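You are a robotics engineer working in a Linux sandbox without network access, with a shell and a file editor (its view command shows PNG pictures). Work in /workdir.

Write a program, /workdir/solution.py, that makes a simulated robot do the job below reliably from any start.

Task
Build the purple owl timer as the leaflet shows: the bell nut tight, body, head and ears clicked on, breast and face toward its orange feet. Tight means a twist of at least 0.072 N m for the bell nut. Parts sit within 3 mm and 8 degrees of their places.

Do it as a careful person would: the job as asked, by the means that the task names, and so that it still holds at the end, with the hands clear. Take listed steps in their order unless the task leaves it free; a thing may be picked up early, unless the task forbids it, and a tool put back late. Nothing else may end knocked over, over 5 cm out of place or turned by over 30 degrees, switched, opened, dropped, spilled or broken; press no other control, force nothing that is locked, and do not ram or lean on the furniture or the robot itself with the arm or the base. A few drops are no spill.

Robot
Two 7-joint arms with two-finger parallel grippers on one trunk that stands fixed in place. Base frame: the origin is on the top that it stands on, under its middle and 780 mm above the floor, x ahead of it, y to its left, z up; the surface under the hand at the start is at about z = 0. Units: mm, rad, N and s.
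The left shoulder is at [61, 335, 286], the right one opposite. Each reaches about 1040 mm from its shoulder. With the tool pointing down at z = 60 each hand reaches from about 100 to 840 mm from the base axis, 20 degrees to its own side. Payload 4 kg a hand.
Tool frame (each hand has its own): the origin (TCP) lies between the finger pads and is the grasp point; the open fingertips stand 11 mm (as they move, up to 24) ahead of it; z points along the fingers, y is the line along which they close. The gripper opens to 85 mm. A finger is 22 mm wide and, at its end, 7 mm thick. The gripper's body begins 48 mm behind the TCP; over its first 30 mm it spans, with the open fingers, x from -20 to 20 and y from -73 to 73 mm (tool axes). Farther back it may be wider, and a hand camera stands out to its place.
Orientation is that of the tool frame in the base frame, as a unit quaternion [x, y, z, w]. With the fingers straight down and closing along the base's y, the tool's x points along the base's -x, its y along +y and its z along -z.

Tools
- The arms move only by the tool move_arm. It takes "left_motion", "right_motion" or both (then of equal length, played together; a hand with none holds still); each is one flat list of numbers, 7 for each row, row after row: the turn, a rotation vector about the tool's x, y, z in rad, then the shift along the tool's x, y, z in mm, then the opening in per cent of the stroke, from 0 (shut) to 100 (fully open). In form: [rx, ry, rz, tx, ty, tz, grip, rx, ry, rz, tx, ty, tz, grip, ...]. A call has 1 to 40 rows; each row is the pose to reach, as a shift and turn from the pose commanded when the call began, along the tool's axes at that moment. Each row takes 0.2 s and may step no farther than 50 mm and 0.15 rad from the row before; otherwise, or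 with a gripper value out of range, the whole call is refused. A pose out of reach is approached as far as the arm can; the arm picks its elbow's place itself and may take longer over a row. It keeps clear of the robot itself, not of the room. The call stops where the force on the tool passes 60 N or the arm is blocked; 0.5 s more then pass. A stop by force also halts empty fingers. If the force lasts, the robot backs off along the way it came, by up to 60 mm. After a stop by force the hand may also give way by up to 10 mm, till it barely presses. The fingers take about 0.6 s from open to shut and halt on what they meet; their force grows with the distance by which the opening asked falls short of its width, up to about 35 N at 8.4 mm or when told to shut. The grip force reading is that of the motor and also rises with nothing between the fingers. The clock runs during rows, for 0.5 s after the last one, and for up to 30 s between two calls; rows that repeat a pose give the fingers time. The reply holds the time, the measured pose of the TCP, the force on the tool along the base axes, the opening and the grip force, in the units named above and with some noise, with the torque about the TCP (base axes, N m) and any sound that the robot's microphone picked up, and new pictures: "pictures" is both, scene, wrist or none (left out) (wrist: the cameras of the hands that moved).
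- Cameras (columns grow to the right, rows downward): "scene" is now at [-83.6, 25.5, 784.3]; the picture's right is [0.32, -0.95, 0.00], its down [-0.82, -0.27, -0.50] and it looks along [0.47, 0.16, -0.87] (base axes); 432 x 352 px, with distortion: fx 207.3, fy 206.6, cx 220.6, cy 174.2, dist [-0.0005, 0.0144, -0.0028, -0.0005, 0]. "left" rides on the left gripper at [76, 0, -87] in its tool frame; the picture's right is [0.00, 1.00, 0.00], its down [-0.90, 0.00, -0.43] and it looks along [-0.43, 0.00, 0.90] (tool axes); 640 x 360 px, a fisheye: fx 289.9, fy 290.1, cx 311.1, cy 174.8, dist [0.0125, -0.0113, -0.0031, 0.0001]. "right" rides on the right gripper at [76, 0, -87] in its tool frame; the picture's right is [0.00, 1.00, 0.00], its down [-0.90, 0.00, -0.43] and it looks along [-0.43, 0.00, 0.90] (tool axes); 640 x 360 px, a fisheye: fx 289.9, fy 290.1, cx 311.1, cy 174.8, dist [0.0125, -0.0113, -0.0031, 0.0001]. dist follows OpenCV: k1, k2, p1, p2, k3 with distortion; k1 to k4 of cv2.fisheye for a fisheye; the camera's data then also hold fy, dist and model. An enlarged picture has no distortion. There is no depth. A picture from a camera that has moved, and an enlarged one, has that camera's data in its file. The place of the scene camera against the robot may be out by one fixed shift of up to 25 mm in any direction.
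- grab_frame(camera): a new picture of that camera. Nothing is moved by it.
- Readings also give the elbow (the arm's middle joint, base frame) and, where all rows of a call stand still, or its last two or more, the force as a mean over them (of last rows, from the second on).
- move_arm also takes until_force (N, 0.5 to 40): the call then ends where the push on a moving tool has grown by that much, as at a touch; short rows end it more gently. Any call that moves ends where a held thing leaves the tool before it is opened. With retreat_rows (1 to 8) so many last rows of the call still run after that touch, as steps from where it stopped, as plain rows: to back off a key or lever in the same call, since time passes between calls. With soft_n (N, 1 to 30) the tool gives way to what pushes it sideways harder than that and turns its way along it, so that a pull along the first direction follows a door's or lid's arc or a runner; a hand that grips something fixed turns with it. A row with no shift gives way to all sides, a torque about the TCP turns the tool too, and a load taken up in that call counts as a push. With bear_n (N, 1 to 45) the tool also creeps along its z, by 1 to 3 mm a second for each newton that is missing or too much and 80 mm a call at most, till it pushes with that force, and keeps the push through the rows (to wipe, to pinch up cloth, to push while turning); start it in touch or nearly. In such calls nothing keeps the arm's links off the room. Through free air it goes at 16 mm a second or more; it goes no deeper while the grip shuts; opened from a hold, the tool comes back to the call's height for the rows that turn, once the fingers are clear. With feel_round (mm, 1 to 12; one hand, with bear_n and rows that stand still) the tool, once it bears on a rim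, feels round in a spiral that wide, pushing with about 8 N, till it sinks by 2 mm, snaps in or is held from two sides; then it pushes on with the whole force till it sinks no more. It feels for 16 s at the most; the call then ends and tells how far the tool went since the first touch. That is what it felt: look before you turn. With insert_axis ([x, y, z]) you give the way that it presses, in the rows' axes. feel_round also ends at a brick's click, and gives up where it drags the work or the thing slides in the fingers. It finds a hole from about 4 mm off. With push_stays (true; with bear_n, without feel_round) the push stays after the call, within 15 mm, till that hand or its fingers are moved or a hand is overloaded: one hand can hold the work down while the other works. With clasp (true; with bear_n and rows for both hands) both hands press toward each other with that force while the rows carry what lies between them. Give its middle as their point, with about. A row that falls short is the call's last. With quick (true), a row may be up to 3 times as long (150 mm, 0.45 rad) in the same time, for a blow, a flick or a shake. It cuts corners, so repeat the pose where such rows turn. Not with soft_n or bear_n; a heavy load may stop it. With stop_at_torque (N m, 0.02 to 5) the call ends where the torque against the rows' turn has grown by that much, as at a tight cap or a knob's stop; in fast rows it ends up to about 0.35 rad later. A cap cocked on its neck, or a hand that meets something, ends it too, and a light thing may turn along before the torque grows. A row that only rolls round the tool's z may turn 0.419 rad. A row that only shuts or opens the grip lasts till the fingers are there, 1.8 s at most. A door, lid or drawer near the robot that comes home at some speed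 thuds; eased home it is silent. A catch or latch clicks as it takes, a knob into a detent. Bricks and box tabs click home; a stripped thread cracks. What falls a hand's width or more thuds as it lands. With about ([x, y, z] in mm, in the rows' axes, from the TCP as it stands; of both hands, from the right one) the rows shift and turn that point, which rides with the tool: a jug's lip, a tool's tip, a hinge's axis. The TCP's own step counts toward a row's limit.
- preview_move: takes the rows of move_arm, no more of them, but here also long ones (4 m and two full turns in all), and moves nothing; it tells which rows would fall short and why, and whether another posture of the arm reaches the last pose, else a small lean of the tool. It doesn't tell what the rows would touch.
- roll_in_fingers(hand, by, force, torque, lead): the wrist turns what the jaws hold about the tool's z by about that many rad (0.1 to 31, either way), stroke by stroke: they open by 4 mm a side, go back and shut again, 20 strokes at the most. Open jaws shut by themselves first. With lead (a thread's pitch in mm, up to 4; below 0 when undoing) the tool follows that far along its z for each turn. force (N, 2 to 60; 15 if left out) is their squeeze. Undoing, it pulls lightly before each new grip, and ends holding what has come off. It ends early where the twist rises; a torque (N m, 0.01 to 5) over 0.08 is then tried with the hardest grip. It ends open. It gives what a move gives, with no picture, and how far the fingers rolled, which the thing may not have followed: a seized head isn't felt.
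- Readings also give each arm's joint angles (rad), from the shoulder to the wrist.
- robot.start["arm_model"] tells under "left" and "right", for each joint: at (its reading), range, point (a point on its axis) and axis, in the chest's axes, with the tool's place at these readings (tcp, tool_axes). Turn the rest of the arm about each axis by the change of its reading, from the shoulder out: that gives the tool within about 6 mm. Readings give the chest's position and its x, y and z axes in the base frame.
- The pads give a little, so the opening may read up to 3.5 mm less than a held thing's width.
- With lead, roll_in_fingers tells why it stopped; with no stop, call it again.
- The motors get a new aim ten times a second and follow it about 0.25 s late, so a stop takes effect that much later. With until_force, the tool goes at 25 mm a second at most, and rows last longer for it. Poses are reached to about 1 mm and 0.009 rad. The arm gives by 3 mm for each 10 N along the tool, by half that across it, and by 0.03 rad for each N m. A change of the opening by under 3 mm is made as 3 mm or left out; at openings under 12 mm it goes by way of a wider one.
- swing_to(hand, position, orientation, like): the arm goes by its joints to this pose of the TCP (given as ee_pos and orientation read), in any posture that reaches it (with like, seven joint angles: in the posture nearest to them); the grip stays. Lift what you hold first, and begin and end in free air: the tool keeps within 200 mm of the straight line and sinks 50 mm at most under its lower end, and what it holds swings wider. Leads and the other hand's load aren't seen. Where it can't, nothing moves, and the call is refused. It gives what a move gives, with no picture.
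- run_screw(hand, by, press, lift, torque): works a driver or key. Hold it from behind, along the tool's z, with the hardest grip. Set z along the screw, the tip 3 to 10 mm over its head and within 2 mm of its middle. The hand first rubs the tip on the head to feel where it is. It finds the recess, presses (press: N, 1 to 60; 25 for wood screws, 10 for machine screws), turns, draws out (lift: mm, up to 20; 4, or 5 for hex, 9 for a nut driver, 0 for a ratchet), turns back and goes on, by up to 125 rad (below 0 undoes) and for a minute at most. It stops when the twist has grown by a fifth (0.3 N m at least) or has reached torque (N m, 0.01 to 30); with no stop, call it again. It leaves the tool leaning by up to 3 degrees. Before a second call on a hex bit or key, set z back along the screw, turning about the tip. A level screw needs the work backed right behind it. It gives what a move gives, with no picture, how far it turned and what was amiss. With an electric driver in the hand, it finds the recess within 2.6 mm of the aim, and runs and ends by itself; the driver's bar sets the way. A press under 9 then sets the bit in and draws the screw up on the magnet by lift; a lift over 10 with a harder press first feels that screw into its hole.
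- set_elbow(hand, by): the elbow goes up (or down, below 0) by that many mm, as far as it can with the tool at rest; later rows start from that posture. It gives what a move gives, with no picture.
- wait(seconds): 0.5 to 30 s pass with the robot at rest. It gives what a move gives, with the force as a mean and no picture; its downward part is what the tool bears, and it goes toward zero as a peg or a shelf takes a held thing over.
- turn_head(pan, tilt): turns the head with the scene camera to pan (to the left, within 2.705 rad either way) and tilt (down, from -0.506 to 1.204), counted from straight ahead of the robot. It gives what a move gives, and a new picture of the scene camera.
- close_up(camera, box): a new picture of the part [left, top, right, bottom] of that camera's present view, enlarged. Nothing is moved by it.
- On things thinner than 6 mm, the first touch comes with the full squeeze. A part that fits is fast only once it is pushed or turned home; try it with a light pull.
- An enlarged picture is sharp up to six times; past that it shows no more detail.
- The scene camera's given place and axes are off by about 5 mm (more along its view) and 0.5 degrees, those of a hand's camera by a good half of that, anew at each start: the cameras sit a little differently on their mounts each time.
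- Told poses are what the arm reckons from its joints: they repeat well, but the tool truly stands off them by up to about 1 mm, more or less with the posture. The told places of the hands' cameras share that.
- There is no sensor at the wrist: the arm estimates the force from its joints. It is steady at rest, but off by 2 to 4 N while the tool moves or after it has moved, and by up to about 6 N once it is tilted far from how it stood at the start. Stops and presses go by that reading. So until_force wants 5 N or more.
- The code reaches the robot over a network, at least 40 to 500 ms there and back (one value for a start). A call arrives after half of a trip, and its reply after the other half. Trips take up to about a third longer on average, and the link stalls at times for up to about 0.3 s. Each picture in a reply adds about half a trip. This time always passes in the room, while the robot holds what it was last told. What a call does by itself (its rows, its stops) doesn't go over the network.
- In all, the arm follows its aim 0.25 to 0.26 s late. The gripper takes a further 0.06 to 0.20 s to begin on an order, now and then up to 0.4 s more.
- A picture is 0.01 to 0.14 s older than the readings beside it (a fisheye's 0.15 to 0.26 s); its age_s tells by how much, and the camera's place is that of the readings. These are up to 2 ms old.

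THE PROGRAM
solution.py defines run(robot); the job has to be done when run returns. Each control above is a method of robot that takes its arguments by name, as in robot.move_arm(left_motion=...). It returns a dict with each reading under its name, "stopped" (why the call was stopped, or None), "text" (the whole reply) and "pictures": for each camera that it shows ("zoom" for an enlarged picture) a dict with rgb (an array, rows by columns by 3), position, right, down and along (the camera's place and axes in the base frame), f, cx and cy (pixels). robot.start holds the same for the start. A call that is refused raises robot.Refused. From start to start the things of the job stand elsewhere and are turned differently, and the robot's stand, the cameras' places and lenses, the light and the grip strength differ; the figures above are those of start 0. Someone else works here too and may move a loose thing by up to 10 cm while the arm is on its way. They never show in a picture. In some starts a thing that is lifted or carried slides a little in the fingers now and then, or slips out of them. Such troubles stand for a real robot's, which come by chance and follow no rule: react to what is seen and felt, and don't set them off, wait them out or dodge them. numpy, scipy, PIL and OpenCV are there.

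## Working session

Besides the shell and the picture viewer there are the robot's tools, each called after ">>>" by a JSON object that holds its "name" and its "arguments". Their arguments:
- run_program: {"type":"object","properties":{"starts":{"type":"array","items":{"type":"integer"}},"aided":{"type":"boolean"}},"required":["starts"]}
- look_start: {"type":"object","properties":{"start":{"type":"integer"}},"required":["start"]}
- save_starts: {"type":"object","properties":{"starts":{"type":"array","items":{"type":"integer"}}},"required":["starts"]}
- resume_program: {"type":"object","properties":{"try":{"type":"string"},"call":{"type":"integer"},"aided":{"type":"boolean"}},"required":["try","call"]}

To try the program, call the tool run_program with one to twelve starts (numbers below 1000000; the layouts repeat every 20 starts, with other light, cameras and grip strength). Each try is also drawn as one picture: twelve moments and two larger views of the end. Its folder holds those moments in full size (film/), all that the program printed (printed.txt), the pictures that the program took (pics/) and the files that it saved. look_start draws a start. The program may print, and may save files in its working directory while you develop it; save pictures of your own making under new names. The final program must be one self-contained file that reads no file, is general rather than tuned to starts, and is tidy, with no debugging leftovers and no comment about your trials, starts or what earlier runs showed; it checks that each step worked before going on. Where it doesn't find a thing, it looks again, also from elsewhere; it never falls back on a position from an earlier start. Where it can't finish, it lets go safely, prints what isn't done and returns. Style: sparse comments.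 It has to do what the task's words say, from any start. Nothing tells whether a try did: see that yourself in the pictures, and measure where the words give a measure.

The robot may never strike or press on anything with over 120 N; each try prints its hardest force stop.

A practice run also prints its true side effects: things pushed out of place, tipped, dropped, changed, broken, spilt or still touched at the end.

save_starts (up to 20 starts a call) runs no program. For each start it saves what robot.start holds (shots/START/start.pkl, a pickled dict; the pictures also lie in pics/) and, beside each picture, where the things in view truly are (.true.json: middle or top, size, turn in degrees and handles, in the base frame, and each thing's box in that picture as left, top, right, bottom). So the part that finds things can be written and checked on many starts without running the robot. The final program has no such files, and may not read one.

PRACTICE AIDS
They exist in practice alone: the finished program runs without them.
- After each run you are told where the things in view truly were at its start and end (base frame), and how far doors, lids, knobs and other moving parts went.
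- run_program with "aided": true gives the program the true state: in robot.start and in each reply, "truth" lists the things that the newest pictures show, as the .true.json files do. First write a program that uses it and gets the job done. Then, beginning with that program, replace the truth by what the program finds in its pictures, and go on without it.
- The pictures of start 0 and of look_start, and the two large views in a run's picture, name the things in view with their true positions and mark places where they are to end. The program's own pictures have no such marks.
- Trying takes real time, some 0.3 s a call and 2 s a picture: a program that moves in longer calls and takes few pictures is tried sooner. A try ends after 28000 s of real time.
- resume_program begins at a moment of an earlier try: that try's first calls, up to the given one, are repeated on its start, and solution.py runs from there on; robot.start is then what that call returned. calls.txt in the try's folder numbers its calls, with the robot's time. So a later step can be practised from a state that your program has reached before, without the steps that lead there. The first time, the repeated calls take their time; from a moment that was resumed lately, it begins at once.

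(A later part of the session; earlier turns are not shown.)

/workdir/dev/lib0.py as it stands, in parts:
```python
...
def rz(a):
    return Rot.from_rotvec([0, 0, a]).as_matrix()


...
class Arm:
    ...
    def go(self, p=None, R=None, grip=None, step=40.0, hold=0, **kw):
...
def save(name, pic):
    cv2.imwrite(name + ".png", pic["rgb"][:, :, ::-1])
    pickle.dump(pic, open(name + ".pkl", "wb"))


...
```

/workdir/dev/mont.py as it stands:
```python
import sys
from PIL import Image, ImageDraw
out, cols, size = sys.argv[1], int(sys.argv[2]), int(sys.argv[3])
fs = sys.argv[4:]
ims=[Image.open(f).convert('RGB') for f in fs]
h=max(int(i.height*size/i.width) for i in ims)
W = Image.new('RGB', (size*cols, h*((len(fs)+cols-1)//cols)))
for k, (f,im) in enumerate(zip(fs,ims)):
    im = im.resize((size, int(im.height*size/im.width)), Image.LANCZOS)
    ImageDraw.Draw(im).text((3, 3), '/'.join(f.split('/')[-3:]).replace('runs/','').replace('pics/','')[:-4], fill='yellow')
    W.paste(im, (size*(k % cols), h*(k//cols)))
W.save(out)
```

View /workdir/runs/010_start0/film.png

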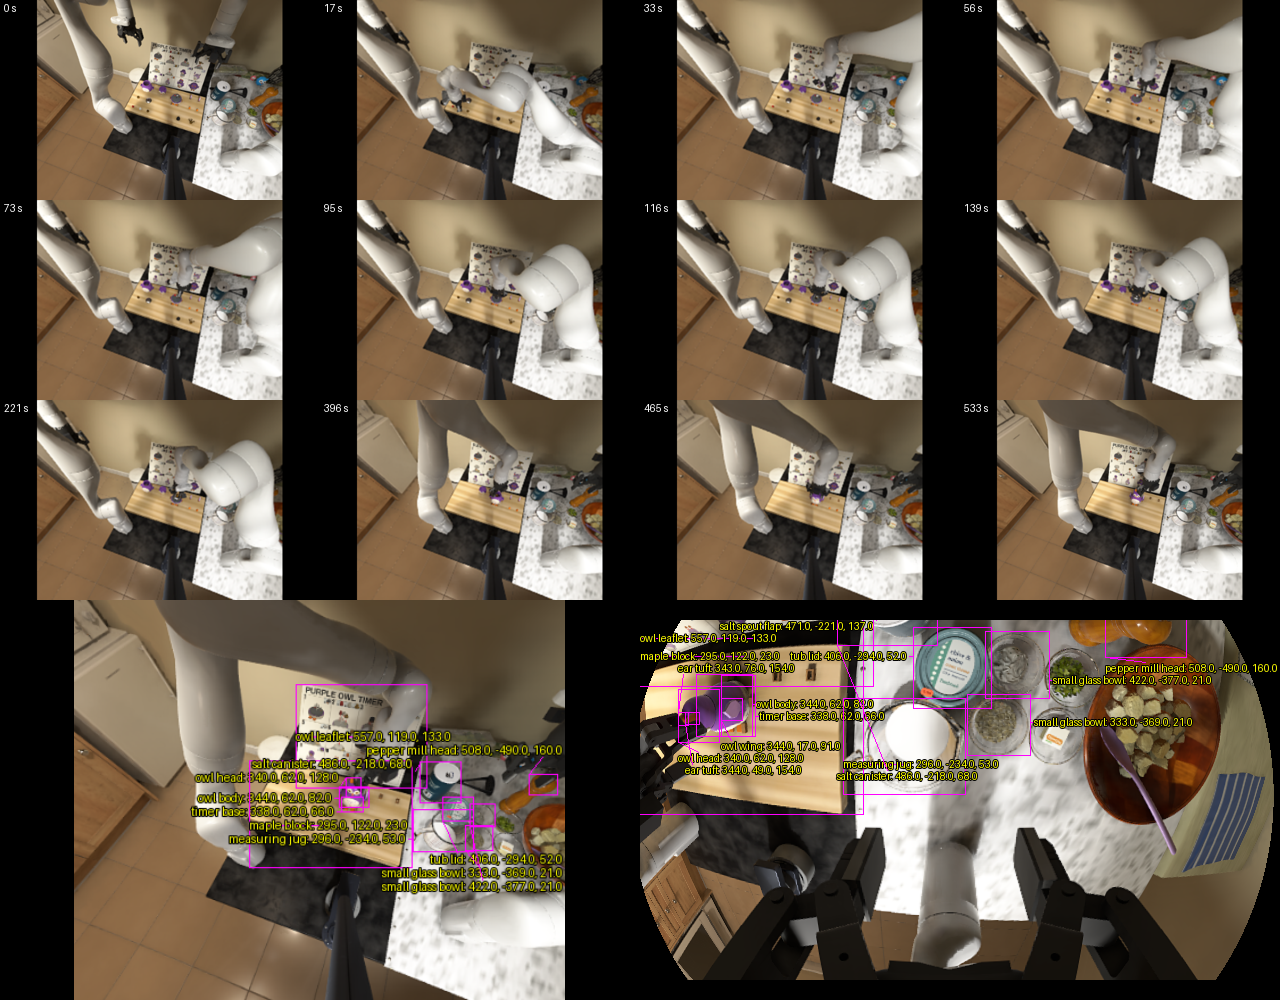

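```bash
cd /workdir && cat > dev/log.sh <<'E'
#!/bin/bash
sed -e "s/; the commanded pose now lies on the row's line, as far along as the tool got//; s/the force on the tool changed by as much as was asked/FORCE/; s/move_arm //; s/; the commanded pose is now the measured one//" $1/printed.txt | cut -c1-260
E
chmod +x dev/log.sh; dev/log.sh runs/010_start1 | grep -v "^ *[0-9]* t=.*[0-9] $" | head -70; echo; dev/log.sh runs/010_start3 | grep -v "^ *[0-9]* t=.*[0-9] $" | grep -v "^\['t"; python dev/t1.py | head -6
```

```text
white gear plan 12.6 right [194.78 374.88  65.68  -1.68   0.1 ] [370.08 160.58  92.68  -0.73   0.1 ] 5
calibration 0.775406053027457
white gear seen [194.9 376.9  36. ] -0.0 0.58
base target [345.3 162.5  36. ] 0.0 0.7
white gear in hand [-0.52  0.05  0.77] [ 0.   0.6 -0. ] 0.39
white gear down to [0.71 0.13 5.49] [-1.4  0.9  1.9]
white gear sits [-0.11  0.08  4.7 ] [ 0. -0.  0.] 0.13
    19 right hand would fall short: row 11, 12, 13, 14, 15, 16, 17, 18, 19, 20, 21, 22 (row 11: the arm would meet the other arm; short by 25.0 mm and 0.105 rad; another posture of the arm reaches the last pose)
red gear plan 12.8 right [193.06 426.02  66.63  -1.88   0.31] [362.66 184.47  88.64  -4.5    0.31] 0
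red gear seen [195.3 432.   36. ] -0.0 0.63
base target [343.5 161.4  35.9] -1.2 0.7
red gear in hand [-0.39  0.06  0.63] [-0.   0.8  0. ] 0.5
red gear down to [0.3  0.44 0.13] [-1.4 -0.5  2.4]
red gear sits [ 0.16 -0.64 16.41] [ 0.3 -0.1 -0. ] 0.27
gold gear plan 8.2 right [195.   322.    64.85  -1.68   0.  ] [358.13 144.2   91.74  -1.7    0.  ] 5
gold gear seen [195.  322.2  36. ] -0.0 0.58
base target [344.  162.6  36. ] -0.1 0.71
gold gear in hand [-0.65 -0.03  0.33] [-0.   0.4  0. ] 0.56
gold gear down to [-0.67 -0.14  3.7 ] [ 1.2  0.7 -1.3]
gold gear sits [-0.33 -0.03  2.14] [-0. -0.  0.] 0.4
spring barrel plan 11.7 right [196.87 111.15  68.03  -3.04   0.42] [335.82 161.78  99.03  -3.04   0.42] 9
spring barrel seen [204.9 112.   36. ] -0.0 0.78
base target [343.3 162.3  36.2] -0.2 0.67
spring barrel in hand [-0.84 -0.21  1.92] [ 0.  -5.6  0. ] 0.61
spring barrel down to [-0.14  0.22  7.18] [-0.2 -0.9 -1.9]
spring barrel sits [-0.36 -0.24  0.13] [ 0.   0.2 -0. ] 0.63
bridge plan 6.8 right [199.33  25.91  66.57  -2.97   0.31] [337.1  161.2  101.82  -2.97   0.31] 0
bridge seen [211.7  33.1  36. ] 5.4 0.03
trouble: the bridge is not where it was
TRUE [{'name': 'gear bridge', 'centre': [263.0, 7.0, 42.0], 'size': [44.0, 37.0, 12.0], 'yaw': -74.0, 'tilt': 0, 'foot_top_z': [36.0, 48.0]}]
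bridge plan 8.0 right [247.27   1.36  66.57  -2.69   0.31] [337.1  161.2  101.82  -2.97   0.31] 0
bridge seen [253.2   4.3  36. ] 16.4 0.73
base target [343.4 162.2  36.2] 0.8 0.65
bridge in hand [-0.18 -0.11  0.29] [-0.   0.5  0.3] 0.69
bridge down to [-0.15  0.81 -0.09] [-0.2  0.2  0.3]
bridge sits [0.11 0.18 0.02] [ 0.   0.2 -0.6] 0.66
bell plan 5.0 right [273.35 346.05  60.4   -2.62   0.1 ] [341.53 162.18  99.22  -3.13   0.1 ] 0
bell seen [275.3 347.1  36. ] -0.0 0.6
base target [343.1 162.3  35.7] 1.2 0.69
bell in hand [-0.2  -0.03  0.46] [0.  0.1 0. ] 0.57
bell down to [-0.19  0.37  1.55] [1.1 0.3 4.2]
bell sits [-0.23 -0.04  1.83] [-0.4 -1.7 -0. ] 0.59
trouble: no arm reaches the bell nut
TRUE [{'name': 'bell nut', 'centre': [275.0, 427.0, 42.0], 'size': [18.0, 18.0, 11.0], 'yaw': -90.0, 'tilt': 0, 'foot_top_z': [36.0, 47.0]}]
trouble: no arm reaches the bell nut
TRUE [{'name': 'bell nut', 'centre': [275.0, 427.0, 42.0], 'size': [18.0, 18.0, 11.0], 'yaw': -90.0, 'tilt': 0, 'foot_top_z': [36.0, 47.0]}]
trouble: no arm reaches the bell nut
TRUE [{'name': 'bell nut', 'centre': [275.0, 427.0, 42.0], 'size': [18.0, 18.0, 11.0], 'yaw': -90.0, 'tilt': 0, 'foot_top_z': [36.0, 47.0]}]
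trouble: no arm reaches the bell nut
TRUE [{'name': 'bell nut', 'centre': [275.0, 427.0, 42.0], 'size': [18.0, 18.0, 11.0], 'yaw': -90.0, 'tilt': 0, 'foot_top_z': [36.0, 47.0]}]
trouble: no arm reaches the bell nut
TRUE [{'name': 'bell nut', 'centre': [275.0, 427.0, 42.0], 'size': [18.0, 18.0, 11.0], 'yaw': -90.0, 'tilt': 0, 'foot_top_z': [36.0, 47.0]}]
TROUBLE gave up

white gear plan 9.8 right [245.   277.    64.85  -0.73   0.  ] [418.5   62.    91.85  -0.73   0.  ] 5
calibration 0.7744471063790909
white gear seen [245.4 277.3  36. ] -0.0 0.59
base target [395.4  62.3  36.5] 0.1 0.71
white gear in hand [-3.07  0.14  3.07] [ 0.  -2.4 -0. ] 0.32
white gear down to [0.27 0.64 5.63] [-0.7 -0.8  4.4]
white gear sits [ 0.04  0.07 12.74] [-0.1 -0.1 -0. ] 0.15
red gear plan 13.5 right [240.79 332.44  66.28  -3.25   0.21] [413.19  82.25  98.75  -4.5    0.21] 10
red gear seen [244.9 332.9  36. ] -0.0 0.79
base target [394.4  61.8  36.1] -1.1 0.71
red gear in hand [-0.22 -0.03 -0.23] [ 0.   0.6 -0. ] 0.46
red gear down to [0.3  0.71 7.87] [-3.1 -0.2  1.2]
red gear sits [-0.23  0.16  9.78] [-0.1  0.1  0. ] 0.32
gold gear plan 9.9 right [241.63 214.44  66.75  -1.99   0.42] [405.55  37.09  88.87  -2.01   0.42] 0
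gold gear seen [244.8 222.8  36. ] -0.0 0.71
base target [394.4  63.6  36.6] 0.0 0.67
gold gear in hand [-0.63  0.06  0.38] [-0.   0.5 -0. ] 0.52
gold gear down to [ 0.02  0.07 -0.9 ] [-1.8 -1.2  3.6]
gold gear sits [-0.21  0.33 -1.09] [ 0.2 -0.2  0. ] 0.61
spring barrel plan 8.2 right [255.    12.    66.1   -3.14   0.  ] [394.36  63.63  97.72  -3.14   0.  ] 9
spring barrel seen [255.1  13.   36. ] -0.0 0.71
base target [393.7  63.3  36.3] 1.0 0.71
spring barrel in hand [-0.61 -0.    0.57] [-0.   4.3  0. ] 0.52
spring barrel down to [-0.06  0.17  6.65] [-1.1 -0.4  1. ]
spring barrel sits [-0.31  0.42  0.08] [-0.2 -0.2 -0. ] 0.7
bridge plan 4.6 right [254.5  -74.    64.78  -3.14   0.  ] [393.69  63.33 100.03  -3.12   0.  ] 0
bridge seen [255.2 -71.9  36. ] 0.6 0.71
base target [393.9  63.7  36.3] 1.0 0.71
bridge in hand [ 0.04  0.03 -0.39] [ 0.  -0.3  0.3] 0.66
    71 t=133.1 r [394.0, 63.7, 113.9] F [-0.8, -0.5, 0.6] w 16.8 {'stopped': "stopped in row 10 (right hand): FORCE"}
bridge down to [ 0.29 -0.   13.48] [-0.8 -0.5  0.6]
bridge sits [ 0.09 -0.42  0.38] [-0.3 -0.2  0.3] 0.67
bell plan 3.0 right [325.   247.    59.56  -3.25   0.  ] [393.9   63.71  98.48  -3.23   0.  ] 0
bell seen [325.  247.8  36. ] -0.0 0.62
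base target [393.8  63.5  36. ] 1.1 0.7
bell in hand [ 0.13 -0.03  0.02] [-0.   0.5  0. ] 0.6
    85 t=156.0 r [394.0, 63.6, 99.2] F [-1.7, -0.4, 2.3] w 42.0 {'stopped': "stopped in row 13 (right hand): FORCE"}
bell down to [-0.17  0.12  1.53] [-1.7 -0.4  2.3]
bell sits [-0.26  0.64  1.45] [-0.1 -0.3  0. ] 0.62
bell nut plan 13.2 left [325.   327.    62.27  -3.25   0.  ] [393.79  63.51 110.84  -3.23   0.  ] 0
calibration 0.780399796358445
bell nut seen [325.6 326.8  36. ] -0.0 0.49
base target [394.2  62.6  35.6] 1.3 0.7
bell nut in hand [-2.42  0.12  2.26] [ 0.   1.8 -0. ] 0.42
    103 t=188.8 l [394.5, 62.4, 117.4] F [0.6, -1.4, 0.2] w 18.0 {'stopped': "stopped in row 7 (left hand): FORCE"}
bell nut down to [ 0.05 -0.22  7.34] [ 0.6 -1.4  0.2]
    104 roll_in_fingers t=252.6 l [393.8, 61.9, 113.9] F [0.0, -0.5, -0.5] w 27.6 {'fingers rolled': 16.93, 'strokes': 6}
    105 roll_in_fingers t=324.1 l [394.5, 60.9, 111.5] F [-1.6, -1.4, 0.2] w 27.6 {'fingers rolled': 15.708, 'strokes': 6}
    106 roll_in_fingers t=362.4 l [393.4, 60.9, 110.3] F [0.2, -0.8, -0.8] w 27.6 {'stopped': 'the twist at the wrist rose to the torque asked for', 'fingers rolled': 5.166, 'strokes': 4}
bell nut sits [ 0.67 -0.62  0.22] [ 0.2  0.2 -0. ] 0.52
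body plan 2.0 left [425.   297.   108.23  -3.25   0.  ] [394.23  62.63 123.79  -3.22   0.  ] 0
body seen [425.5 297.2  36. ] 0.2 0.74
base target [395.6  61.9  35.5] 1.3 0.69
body in hand [-0.31 -0.2   0.27] [0.  0.2 0.2] 0.71
    120 t=392.6 l [395.6, 61.7, 125.0] F [-0.4, -0.2, 0.5] w 54.5 {'stopped': "stopped in row 22 (left hand): FORCE"}
body down to [ 0.34 -0.19  1.62] [-0.4 -0.2  0.5]
    121 t=395.7 l [395.3, 61.7, 123.7] F [-5.6, 4.1, 24.1] w 54.5 {'heard': 'snap'}
body pushed to [ 0.04 -0.19  0.32] [-5.6  4.1 24.1]
body in hand [-0.28 -0.21  0.11] [ 0.  -0.1  0.2] 0.71
body sits [-0.02  0.23  0.1 ] [ 0.  -0.3 -0.3] 0.69
wing plan 9.1 left [432.88 -33.    95.12  -3.14   0.1 ] [392.34 106.62 125.71  -3.12   0.1 ] 0
wing seen [436.1 -33.   36. ] -0.2 0.68
body target [395.5  62.2  51.6] 1.0 0.69
wing in hand [ 0.16 -0.1  -0.6 ] [0.  1.7 0. ] 0.5
    137 t=423.4 l [391.9, 106.8, 127.3] F [-1.1, -1.0, 1.4] w 6.0 {'stopped': "stopped in row 18 (left hand): FORCE"}
wing down to [-0.22  0.07  1.4 ] [-1.1 -1.   1.4]
    138 t=425.5 l [392.1, 106.8, 127.3] F [-0.7, 0.1, 1.5] w 6.0 {'stopped': "stopped in row 6 (left hand): FORCE"}
wing pushed to [-0.02  0.07  1.4 ] [-0.7  0.1  1.5]
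wing in hand [-0.47 -0.01  0.63] [-0.   0.3 -0. ] 0.52
wing sits [0.28 0.27 1.53] [ 1.  -0.1  1.8] 0.51
wing plan 9.2 left [432.88 -93.    95.12  -3.14   0.1 ] [393.87  17.54 125.69  -3.12   0.1 ] 0
wing seen [436.  -93.1  36. ] -0.2 0.68
body target [395.9  61.   51.9] 0.5 0.67
wing in hand [-1.69  0.34  2.42] [ 0.  -1.2  0. ] 0.5
wing down to [ 0.1  -0.15  1.26] [-1.5 -0.2  5.8]
    155 t=455.1 l [393.0, 15.9, 126.5] F [0.2, 1.3, 1.2] w 6.0 {'stopped': "stopped in row 7 (left hand): FORCE"}
wing pushed to [-0.3  -0.45  1.26] [0.2 1.3 1.2]
wing in hand [-0.78 -0.06  0.82] [-0.  0.  0.] 0.52
wing sits [-0.69  0.62  0.54] [ 0.1 -0.  -0.4] 0.63
head plan 3.8 left [430.   176.    67.82  -3.14   0.  ] [395.48  60.94 137.69  -3.13   0.  ] 0
head seen [430.6 176.   36. ] 0.1 0.54
body target [395.6  61.7  51.3] -1.7 0.55
head in hand [-0.27  0.26  0.04] [-0.   0.3 -0.7] 0.59
    171 t=481.1 l [396.6, 61.4, 139.7] F [-0.8, -0.3, 0.2] w 56.0 {'stopped': "stopped in row 7 (left hand): FORCE"}
head down to [ 0.83 -0.23  1.74] [-0.8 -0.3  0.2]
    172 t=484.1 l [396.2, 61.2, 138.7] F [-6.1, 4.8, 24.9] w 56.0 {'heard': 'snap'}
head pushed to [ 0.43 -0.43  0.74] [-6.1  4.8 24.9]
head in hand [-0.12  0.26 -0.03] [-0.   0.3 -0.5] 0.59
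head sits [-0.14 -0.08  0.88] [ 0.  -0.1 -0. ] 0.57
ear plan 6.1 left [355.   -43.    61.84  -3.25   0.  ] [395.22  75.   170.    -3.28   0.  ] 0
ear seen [355.9 -43.4  36. ] -0.0 0.65
head target [395.2  61.8 105.7] -1.3 0.57
ear in hand [-1.37  0.07  1.23] [-0.   0.4  0. ] 0.54
    188 t=510.2 l [395.2, 75.5, 170.6] F [-0.7, 0.3, 1.3] w 14.0 {'stopped': "stopped in row 7 (left hand): FORCE"}
ear down to [0.06 0.22 1.69] [-0.7  0.3  1.3]
    189 t=513.1 l [395.9, 74.9, 169.3] F [-5.9, 3.4, 24.3] w 14.0 {'heard': 'snap'}
ear pushed to [ 0.76 -0.38  0.39] [-5.9  3.4 24.3]
ear in hand [-1.73  0.1   1.7 ] [-0.   0.2 -0. ] 0.53
ear sits [0.69 0.5  1.93] [ 0.   0.3 -0. ] 0.63
ear plan 6.5 left [355.   -95.    61.84  -3.87   0.  ] [394.6   48.27 169.51  -3.9    0.  ] 0
ear seen [355.9 -95.6  36. ] -0.0 0.58
head target [395.7  62.2 106. ] -1.4 0.51
ear in hand [-1.76 -0.01  1.23] [-0.  -0.1  0. ] 0.54
ear down to [ 0.71 -0.31  1.26] [-0.6  0.4  6.5]
    206 t=541.4 l [395.4, 47.9, 169.5] F [-3.6, 4.4, 28.7] w 14.0 {'heard': 'snap'}
ear pushed to [ 0.71 -1.11 -0.04] [-3.6  4.4 28.7]
ear in hand [-1.84  0.01  1.19] [-0.  -1.2 -0. ] 0.52
ear sits [-0.32 -0.61  2.54] [ 0.1  0.4 -0. ] 0.63
r 100 [ 4.578  4.05  -1.173] [ 0.107  0.846 -1.246] at tip [ 0.285  0.673 22.858] 0.74 0.14
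r 25 [-0.885  2.921 -0.33 ] [ 0.213  0.32  -1.281] at tip [ 0.164  0.611 22.638] 0.8 0.13
r 60 [ 1.613  3.191 -0.708] [ 0.197  0.61  -1.147] at tip [ 0.124  0.638 22.825] 0.8 0.13
l 100 [ 2.133 -0.874  6.552] [0.137 3.426 2.128] at tip [-3.773 -0.12  24.609] 0.84 0.12
l 25 [ 1.179 -2.299  6.667] [0.266 3.41  2.362] at tip [-3.964 -0.181 24.754] 0.84 0.14
l 60 [ 2.252 -1.448  6.55 ] [0.189 3.506 2.286] at tip [-3.9   -0.143 24.726] 0.84 0.13
```

```bash
cd /workdir/runs/010_start0 && ls fit*.jpg | wc -l && python ../../dev/mont.py /tmp/m.png 6 330 fit00[3-5].jpg fit00[89].jpg fit01[67].jpg fit02[0-1].jpg fit02[458].jpg fit029.jpg fit03[0-9].jpg fit04[0-9].jpg fit05[0-2].jpg
```

```text
60
```

View /tmp/m.png

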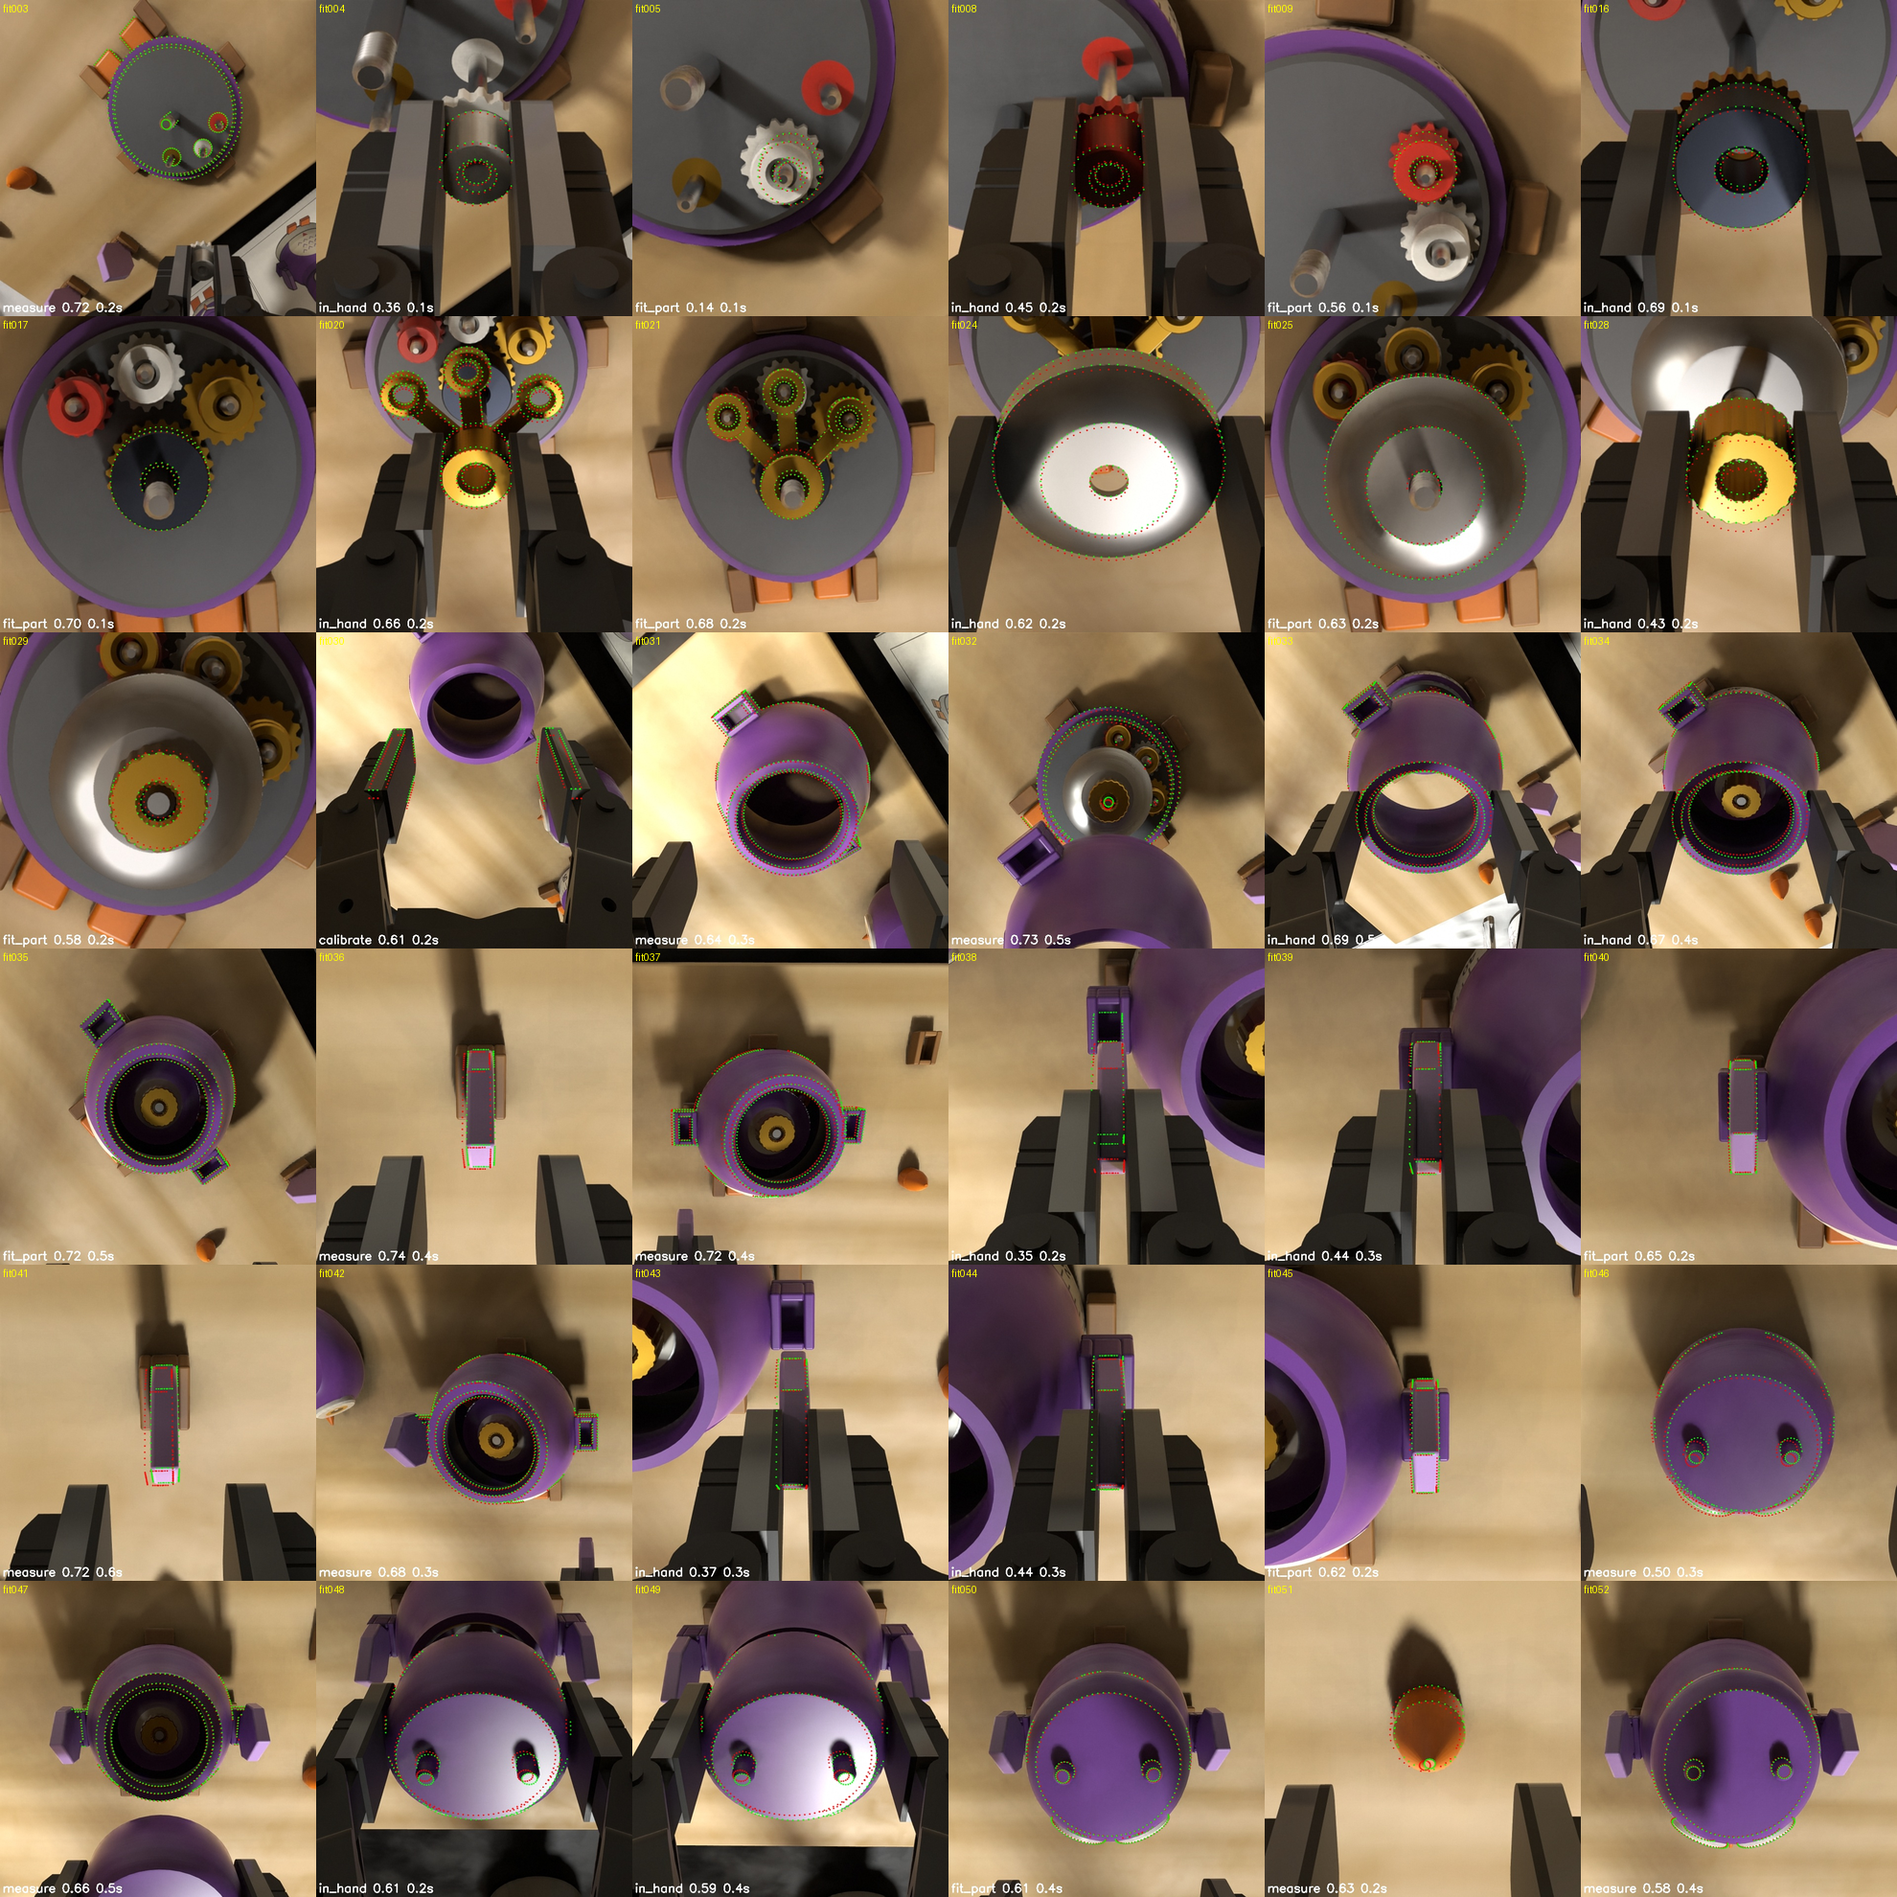

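```bash
cd /workdir && cp dev/lib0.py solution.py && cat >> solution.py <<'E'


def run(robot):
    np.set_printoptions(precision=3, suppress=True)
    print(list(robot.start.keys()))
    A = Arm(robot, "left")
    def show(tag):
        r = A.last
        print(tag, r["t"], A.pos, A.force, r["left_wrist_torque"], "j7", r["left_joint angles"][6], "w", A.width, {k: v for k, v in r.items() if k in ("stopped", "heard", "fingers rolled", "strokes") and v})
    show("start")
    for k in range(3):
        A.last = robot.roll_in_fingers(hand="left", by=31, lead=1.5, torque=0.1, force=25)
        show("roll")
        print([l for l in A.last["text"].split("\n") if not l.startswith(("left", "right", "chest", "head"))])
        if A.last["stopped"]:
            break
    A.p, A.R = A.pos, A.rot
    A.grip = 33
    save("tight", robot.close_up(camera="left", box=[250, 130, 370, 250])["pictures"]["zoom"])
    A.go(R=rz(0.6) @ A.R, hold=1); show("back")
    A.go(R=rz(-0.1) @ A.R, hold=2); show("free")
    A.go(R=rz(-0.1) @ A.R, hold=2); show("free")
    A.go(grip=0, hold=3); show("shut")
    for k in range(40):
        A.go(R=rz(-0.015 if k < 12 else -0.04) @ A.R, hold=2); show(f"turn {k}")
        if A.last.get("heard"):
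            break
    A.go(grip=40, hold=3); show("open")
    save("end", robot.close_up(camera="left", box=[250, 130, 370, 250])["pictures"]["zoom"])
E
```

```text
(no output)
```

>>> {"name": "resume_program", "arguments": {"try": "010_start3", "call": 103, "aided": true}}

```text
start 3: the program ran to its end; ended at 430 s after 50 calls; force stops 0; side effects: none; picture: runs/011_start3/film.png
truly, at the start (base frame, mm): gold gear middle [245.0, 222.0, 43.0], turned -90.0 degrees; white gear middle [245.0, 277.0, 43.0], turned -90.0 degrees; red gear middle [245.0, 332.0, 43.0], turned -90.0 degrees; spring barrel middle [255.0, 12.0, 43.0], turned -90.0 degrees; gear bridge middle [265.0, -74.0, 42.0], turned -90.0 degrees; timer bell middle [325.0, 247.0, 41.0], turned -90.0 degrees; owl wing middle [435.0, -93.0, 59.0], turned -90.0 degrees; owl wing middle [435.0, -33.0, 59.0], turned -90.0 degrees; bell nut middle [325.0, 327.0, 42.0], turned -90.0 degrees; owl body middle [425.0, 297.0, 66.0], turned -90.0 degrees; owl head middle [426.0, 176.0, 58.0], turned -90.0 degrees; ear tuft middle [355.0, -43.0, 46.0], turned -90.0 degrees; ear tuft middle [355.0, -95.0, 46.0], turned -90.0 degrees; salt spout flap middle [521.0, -221.0, 137.0], turned to -0.0 degrees (shut 0.0, open 55.0); timer base middle [389.0, 62.0, 66.0], turned -90.0 degrees; measuring jug middle [346.0, -234.0, 53.0], turned -65.0 degrees
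truly, at the end (base frame, mm): gold gear middle [410.0, 44.0, 64.0], turned -94.0 degrees; white gear middle [419.0, 61.0, 64.0], turned -90.0 degrees; red gear middle [414.0, 76.0, 64.0], turned -149.0 degrees; spring barrel middle [395.0, 62.0, 64.0], turned -93.0 degrees; gear bridge middle [406.0, 60.0, 77.0], turned -93.0 degrees; timer bell middle [396.0, 61.0, 81.0], turned -97.0 degrees; owl wing middle [435.0, -93.0, 59.0], turned -90.0 degrees; owl wing middle [435.0, -33.0, 59.0], turned -90.0 degrees; bell nut middle [396.0, 61.0, 91.0], turned -135.0 degrees; owl body middle [425.0, 297.0, 66.0], turned -90.0 degrees; owl head middle [426.0, 176.0, 58.0], turned -90.0 degrees; ear tuft middle [355.0, -43.0, 46.0], turned -90.0 degrees; ear tuft middle [355.0, -95.0, 46.0], turned -90.0 degrees; timer base middle [390.0, 62.0, 66.0], turned -91.0 degrees; maple block middle [345.0, 122.0, 23.0], turned -90.0 degrees; owl leaflet middle [610.0, 102.0, 133.0], turned -89.0 degrees
truly, parts that move: salt spout flap turns from 0 (shut) to 55 (open) degrees: -0 at the start, -0 to -0 on the way, -0 at the end
5.   61.3 113. ] [-0.6 -0.1  0.2] [0.11, -0.04, -0.11] j7 1.276 w 17.6 {}
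turn 14 391.2 [394.9  61.3 113. ] [-0.3 -0.8 -0.5] [0.14, -0.13, 0.01] j7 1.307 w 17.6 {}
turn 15 392.5 [394.9  61.3 113.1] [-0.3 -0.1 -1.1] [-0.06, -0.11, 0.09] j7 1.339 w 17.6 {}
turn 16 393.9 [394.9  61.4 113.1] [-1.5 -0.2 -1. ] [0.04, -0.24, -0.02] j7 1.374 w 17.6 {}
turn 17 395.2 [394.8  61.4 113.2] [-0.2 -1.2 -1.7] [0.06, -0.11, 0.05] j7 1.405 w 17.6 {}
turn 18 396.6 [394.9  61.4 113.2] [ 0.5 -0.7 -2.1] [0.15, 0.0, 0.08] j7 1.44 w 17.6 {}
turn 19 398.0 [394.7  61.4 112.9] [ 0.2  0.6 -1.2] [0.11, -0.19, 0.15] j7 1.478 w 17.6 {}
turn 20 399.4 [394.4  61.3 113. ] [-0.5 -0.2 -1.3] [0.12, -0.1, 0.08] j7 1.501 w 18.0 {}
turn 21 400.8 [394.6  61.4 113.1] [-1.  -0.7 -0.8] [0.22, -0.23, -0.01] j7 1.532 w 18.0 {}
turn 22 402.2 [394.6  61.5 113. ] [-0.5 -1.5 -0.5] [0.25, -0.37, 0.0] j7 1.566 w 18.0 {}
turn 23 403.6 [394.6  61.5 113. ] [-1.1 -0.7 -0.3] [0.02, -0.3, -0.04] j7 1.599 w 18.0 {}
turn 24 404.9 [394.6  61.5 113.1] [-0.9  0.3 -1.3] [0.04, -0.27, -0.1] j7 1.635 w 18.0 {}
turn 25 407.1 [394.6  61.7 113. ] [-0.1  1.4 -1.4] [-0.15, -0.2, -0.07] j7 1.67 w 18.0 {}
turn 26 408.4 [394.6  61.8 112.6] [-0.7 -0.7 -0.6] [0.36, -0.14, 0.03] j7 1.705 w 18.0 {}
turn 27 409.8 [394.6  61.8 112.5] [-1.3 -0.4 -0.9] [0.21, -0.33, 0.06] j7 1.738 w 17.6 {}
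turn 28 411.1 [394.5  61.8 112.5] [-1.   0.4 -0.9] [0.03, -0.24, 0.1] j7 1.765 w 17.6 {}
turn 29 412.5 [394.6  61.7 112.4] [-1.6  2.7  0.5] [0.22, -0.23, 0.1] j7 1.798 w 17.6 {}
turn 30 413.9 [395.   61.7 112.2] [-1.2  0.9 -0.3] [0.24, -0.25, -0.01] j7 1.833 w 17.2 {}
turn 31 415.3 [394.9  61.7 112.2] [-1.7  0.1 -1.1] [0.17, -0.29, -0.03] j7 1.862 w 17.6 {}
turn 32 416.7 [395.   61.7 112.1] [-0.6 -0.2  0.9] [0.08, -0.17, -0.12] j7 1.894 w 17.6 {}
turn 33 418.8 [395.   61.9 112.2] [-1.3  0.1  0.1] [-0.06, -0.22, 0.04] j7 1.939 w 17.6 {}
turn 34 420.2 [394.9  61.7 112.3] [-1.4  1.9 -1.2] [0.19, 0.06, 0.04] j7 1.958 w 17.6 {}
turn 35 421.6 [394.9  61.6 112.4] [-1.6 -0.4 -0.9] [0.07, -0.28, 0.16] j7 1.991 w 18.0 {}
turn 36 423.0 [395.   61.7 112.5] [-1.8 -1.4  0.4] [0.09, -0.37, 0.07] j7 2.023 w 18.0 {}
turn 37 424.3 [395.2  61.7 112.5] [-1.   2.2 -1. ] [0.26, -0.22, 0.06] j7 2.066 w 18.0 {}
turn 38 425.7 [395.1  61.7 112.7] [-0.6  0.1  0.1] [0.25, -0.12, 0.03] j7 2.098 w 18.0 {}
turn 39 427.1 [395.4  61.6 112.7] [-1.5  2.5 -0.9] [0.21, -0.14, -0.03] j7 2.133 w 18.0 {}
open 429.9 [395.3  61.8 112.4] [ 0.3 -1.1 -0.2] [0.21, 0.05, -0.31] j7 2.14 w 33.5 {}
```

```bash
cd /workdir && cat runs/011_start3/printed.txt | head -34 | cut -c1-330; python dev/mont.py /tmp/m.png 2 500 runs/011_start3/tight.png runs/011_start3/end.png
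```

```text
['stopped', 'text', 't', 'left_ee_pos', 'left_orientation', 'left_ft_force', 'left_wrist_torque', 'left_width', 'left_gripper_force', 'left_joint angles', 'left_elbow', 'right_ee_pos', 'right_orientation', 'right_ft_force', 'right_wrist_torque', 'right_width', 'right_gripper_force', 'right_joint angles', 'right_elbow', "left joi
start 188.8 [394.5  62.5 117.5] [ 0.6 -1.4  0.2] [0.08, 0.02, -0.06] j7 -0.935 w 18.0 {'stopped': "stopped in row 7 (left hand): the force on the tool changed by as much as was asked; the commanded pose now lies on the row's line, as far along as the tool got"}
roll 252.8 [393.8  62.6 114.7] [-0.7 -0.8 -0.8] [0.07, -0.29, -0.02] j7 2.939 w 27.6 {'fingers rolled': 16.93, 'strokes': 6}
['t: 252.8', 'fingers rolled: 16.93', 'strokes: 6']
roll 324.2 [394.4  61.5 112.3] [-2.  -0.9  0. ] [0.13, -0.38, -0.15] j7 2.971 w 27.6 {'fingers rolled': 15.708, 'strokes': 6}
['t: 324.2', 'fingers rolled: 15.708', 'strokes: 6']
roll 362.8 [395.1  61.6 112.6] [-1.4 -0.9 -0.8] [0.21, -0.37, -0.13] j7 1.398 w 26.4 {'stopped': 'the twist at the wrist rose to the torque asked for', 'fingers rolled': 5.184, 'strokes': 4}
['t: 362.8', 'fingers rolled: 5.184', 'strokes: 4', 'stopped: the twist at the wrist rose to the torque asked for']
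back 365.3 [394.7  61.3 113. ] [-2.1 -0.1 -0.2] [-0.09, -0.42, -0.14] j7 0.901 w 26.4 {}
free 366.6 [395.   61.4 113.1] [-0.9  0.8  0.1] [-0.11, -0.16, -0.2] j7 0.983 w 26.4 {}
free 367.9 [394.8  61.1 113.1] [-1.9  0.8  0.2] [-0.11, -0.36, -0.08] j7 1.063 w 26.4 {}
shut 370.2 [394.9  61.  112. ] [-0.1 -0.4 -0.3] [-0.02, -0.07, -0.17] j7 1.063 w 17.6 {}
turn 0 372.3 [394.9  61.  112.3] [-0.3 -0.8 -1.3] [0.13, -0.03, -0.18] j7 1.077 w 17.6 {}
turn 1 373.7 [394.8  60.9 112.9] [-0.5 -0.5 -1.4] [0.09, -0.17, -0.1] j7 1.091 w 17.6 {}
turn 2 375.1 [394.7  60.9 113. ] [-0.6  0.4 -1.9] [-0.08, -0.17, -0.04] j7 1.103 w 17.6 {}
turn 3 376.4 [394.6  61.3 113.2] [-0.2 -1.9 -0.4] [-0.04, -0.27, 0.01] j7 1.119 w 17.6 {}
turn 4 377.7 [394.9  61.3 112.9] [-1.4 -1.4 -0.9] [-0.05, -0.27, 0.03] j7 1.129 w 17.6 {}
turn 5 379.1 [395.1  61.3 113.1] [-2.  -0.8 -0.5] [-0.06, -0.01, -0.08] j7 1.141 w 17.6 {}
turn 6 380.4 [395.2  61.3 113. ] [-0.6 -0.5 -0.6] [-0.02, -0.06, -0.01] j7 1.155 w 17.6 {}
turn 7 381.8 [395.2  61.4 113. ] [ 0.3 -0.8 -0.1] [0.04, -0.02, -0.04] j7 1.169 w 17.6 {}
turn 8 383.2 [395.2  61.3 113.1] [-0.2 -0.6 -0.2] [0.04, -0.08, -0.06] j7 1.178 w 17.6 {}
turn 9 384.5 [395.2  61.3 113.1] [ 0.3 -0.4 -1. ] [0.05, 0.11, 0.04] j7 1.19 w 17.6 {}
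turn 10 385.8 [395.3  61.4 113. ] [-0.5  0.2 -1.2] [0.03, 0.1, 0.06] j7 1.204 w 17.6 {}
turn 11 387.1 [394.9  61.2 113.1] [-2.2 -1.8 -0.3] [0.06, 0.03, -0.12] j7 1.21 w 17.6 {}
turn 12 388.5 [395.   61.3 113.1] [-1.2 -1.5 -0.8] [0.23, -0.14, -0.06] j7 1.244 w 17.6 {}
turn 13 389.9 [395.   61.3 113. ] [-0.6 -0.1  0.2] [0.11, -0.04, -0.11] j7 1.276 w 17.6 {}
turn 14 391.2 [394.9  61.3 113. ] [-0.3 -0.8 -0.5] [0.14, -0.13, 0.01] j7 1.307 w 17.6 {}
turn 15 392.5 [394.9  61.3 113.1] [-0.3 -0.1 -1.1] [-0.06, -0.11, 0.09] j7 1.339 w 17.6 {}
turn 16 393.9 [394.9  61.4 113.1] [-1.5 -0.2 -1. ] [0.04, -0.24, -0.02] j7 1.374 w 17.6 {}
turn 17 395.2 [394.8  61.4 113.2] [-0.2 -1.2 -1.7] [0.06, -0.11, 0.05] j7 1.405 w 17.6 {}
turn 18 396.6 [394.9  61.4 113.2] [ 0.5 -0.7 -2.1] [0.15, 0.0, 0.08] j7 1.44 w 17.6 {}
turn 19 398.0 [394.7  61.4 112.9] [ 0.2  0.6 -1.2] [0.11, -0.19, 0.15] j7 1.478 w 17.6 {}
turn 20 399.4 [394.4  61.3 113. ] [-0.5 -0.2 -1.3] [0.12, -0.1, 0.08] j7 1.501 w 18.0 {}
turn 21 400.8 [394.6  61.4 113.1] [-1.  -0.7 -0.8] [0.22, -0.23, -0.01] j7 1.532 w 18.0 {}
```

View /tmp/m.png

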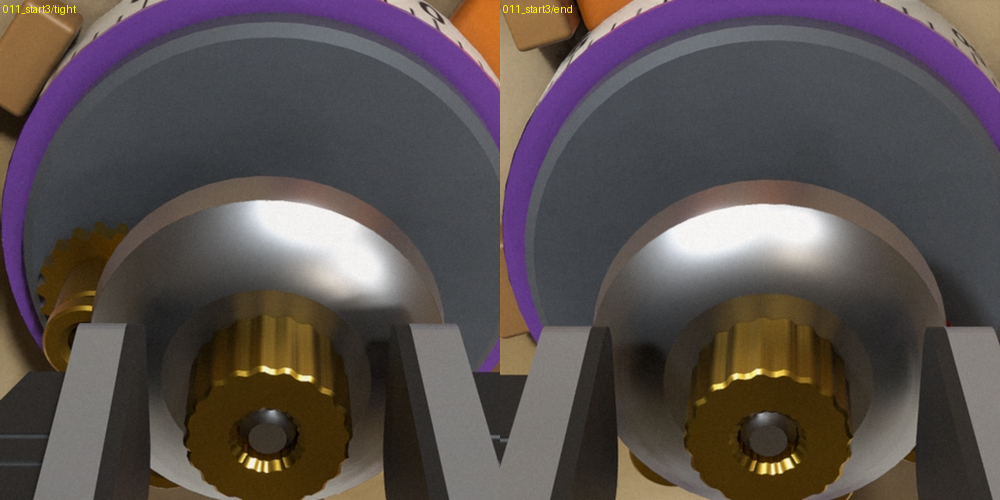

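```bash
cd /workdir && sed -n 1,12p runs/011_start3/calls.txt; grep -n roll runs/011_start3/calls.txt; cp dev/lib0.py solution.py && cat >> solution.py <<'E'


def run(robot):
    np.set_printoptions(precision=3, suppress=True)
    A = Arm(robot, "left")
    def truth():
        t = robot.grab_frame(camera="left")["truth"]
        return {x["name"]: (x["yaw"], x["centre"][2]) for x in t if x["name"] in ("bell nut", "timer base")}
    def show(tag):
        r = A.last
        tq = [robot.wait(seconds=0.5)["left_wrist_torque"][2] for _ in range(6)]
        print(tag, r["t"], A.pos, "tq", r["left_wrist_torque"][2], tq, round(np.mean(tq), 3), "j7", r["left_joint angles"][6], "w", A.width, truth(), {k: v for k, v in r.items() if k in ("stopped", "heard", "fingers rolled", "strokes") and v})
    A.grip = 33
    show("start")
    A.go(R=rz(1.5) @ A.R, hold=1); show("back")
    A.go(R=rz(-0.2) @ A.R, hold=2); show("free")
    A.go(grip=0, hold=3); show("shut")
    for k in range(9):
        A.go(R=rz(-0.08) @ A.R, hold=1); show(f"turn {k}")
    A.go(grip=33, hold=3); show("open")
    for tq in (0.2, 0.35, 0.8):
        A.last = robot.roll_in_fingers(hand="left", by=3, lead=1.5, torque=tq, force=60)
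        show(f"roll {tq}")
E
```

```text
1 5.4 s move_arm
2 8.4 s move_arm
3 8.8 s preview_move
4 13.3 s move_arm
5 14.9 s move_arm
6 15.3 s close_up
7 17.1 s move_arm
8 17.4 s close_up
9 20.1 s move_arm
10 21.7 s move_arm
11 25.5 s move_arm
12 25.8 s close_up
104:104 252.8 s roll_in_fingers
105:105 324.2 s roll_in_fingers
106:106 362.8 s roll_in_fingers
```

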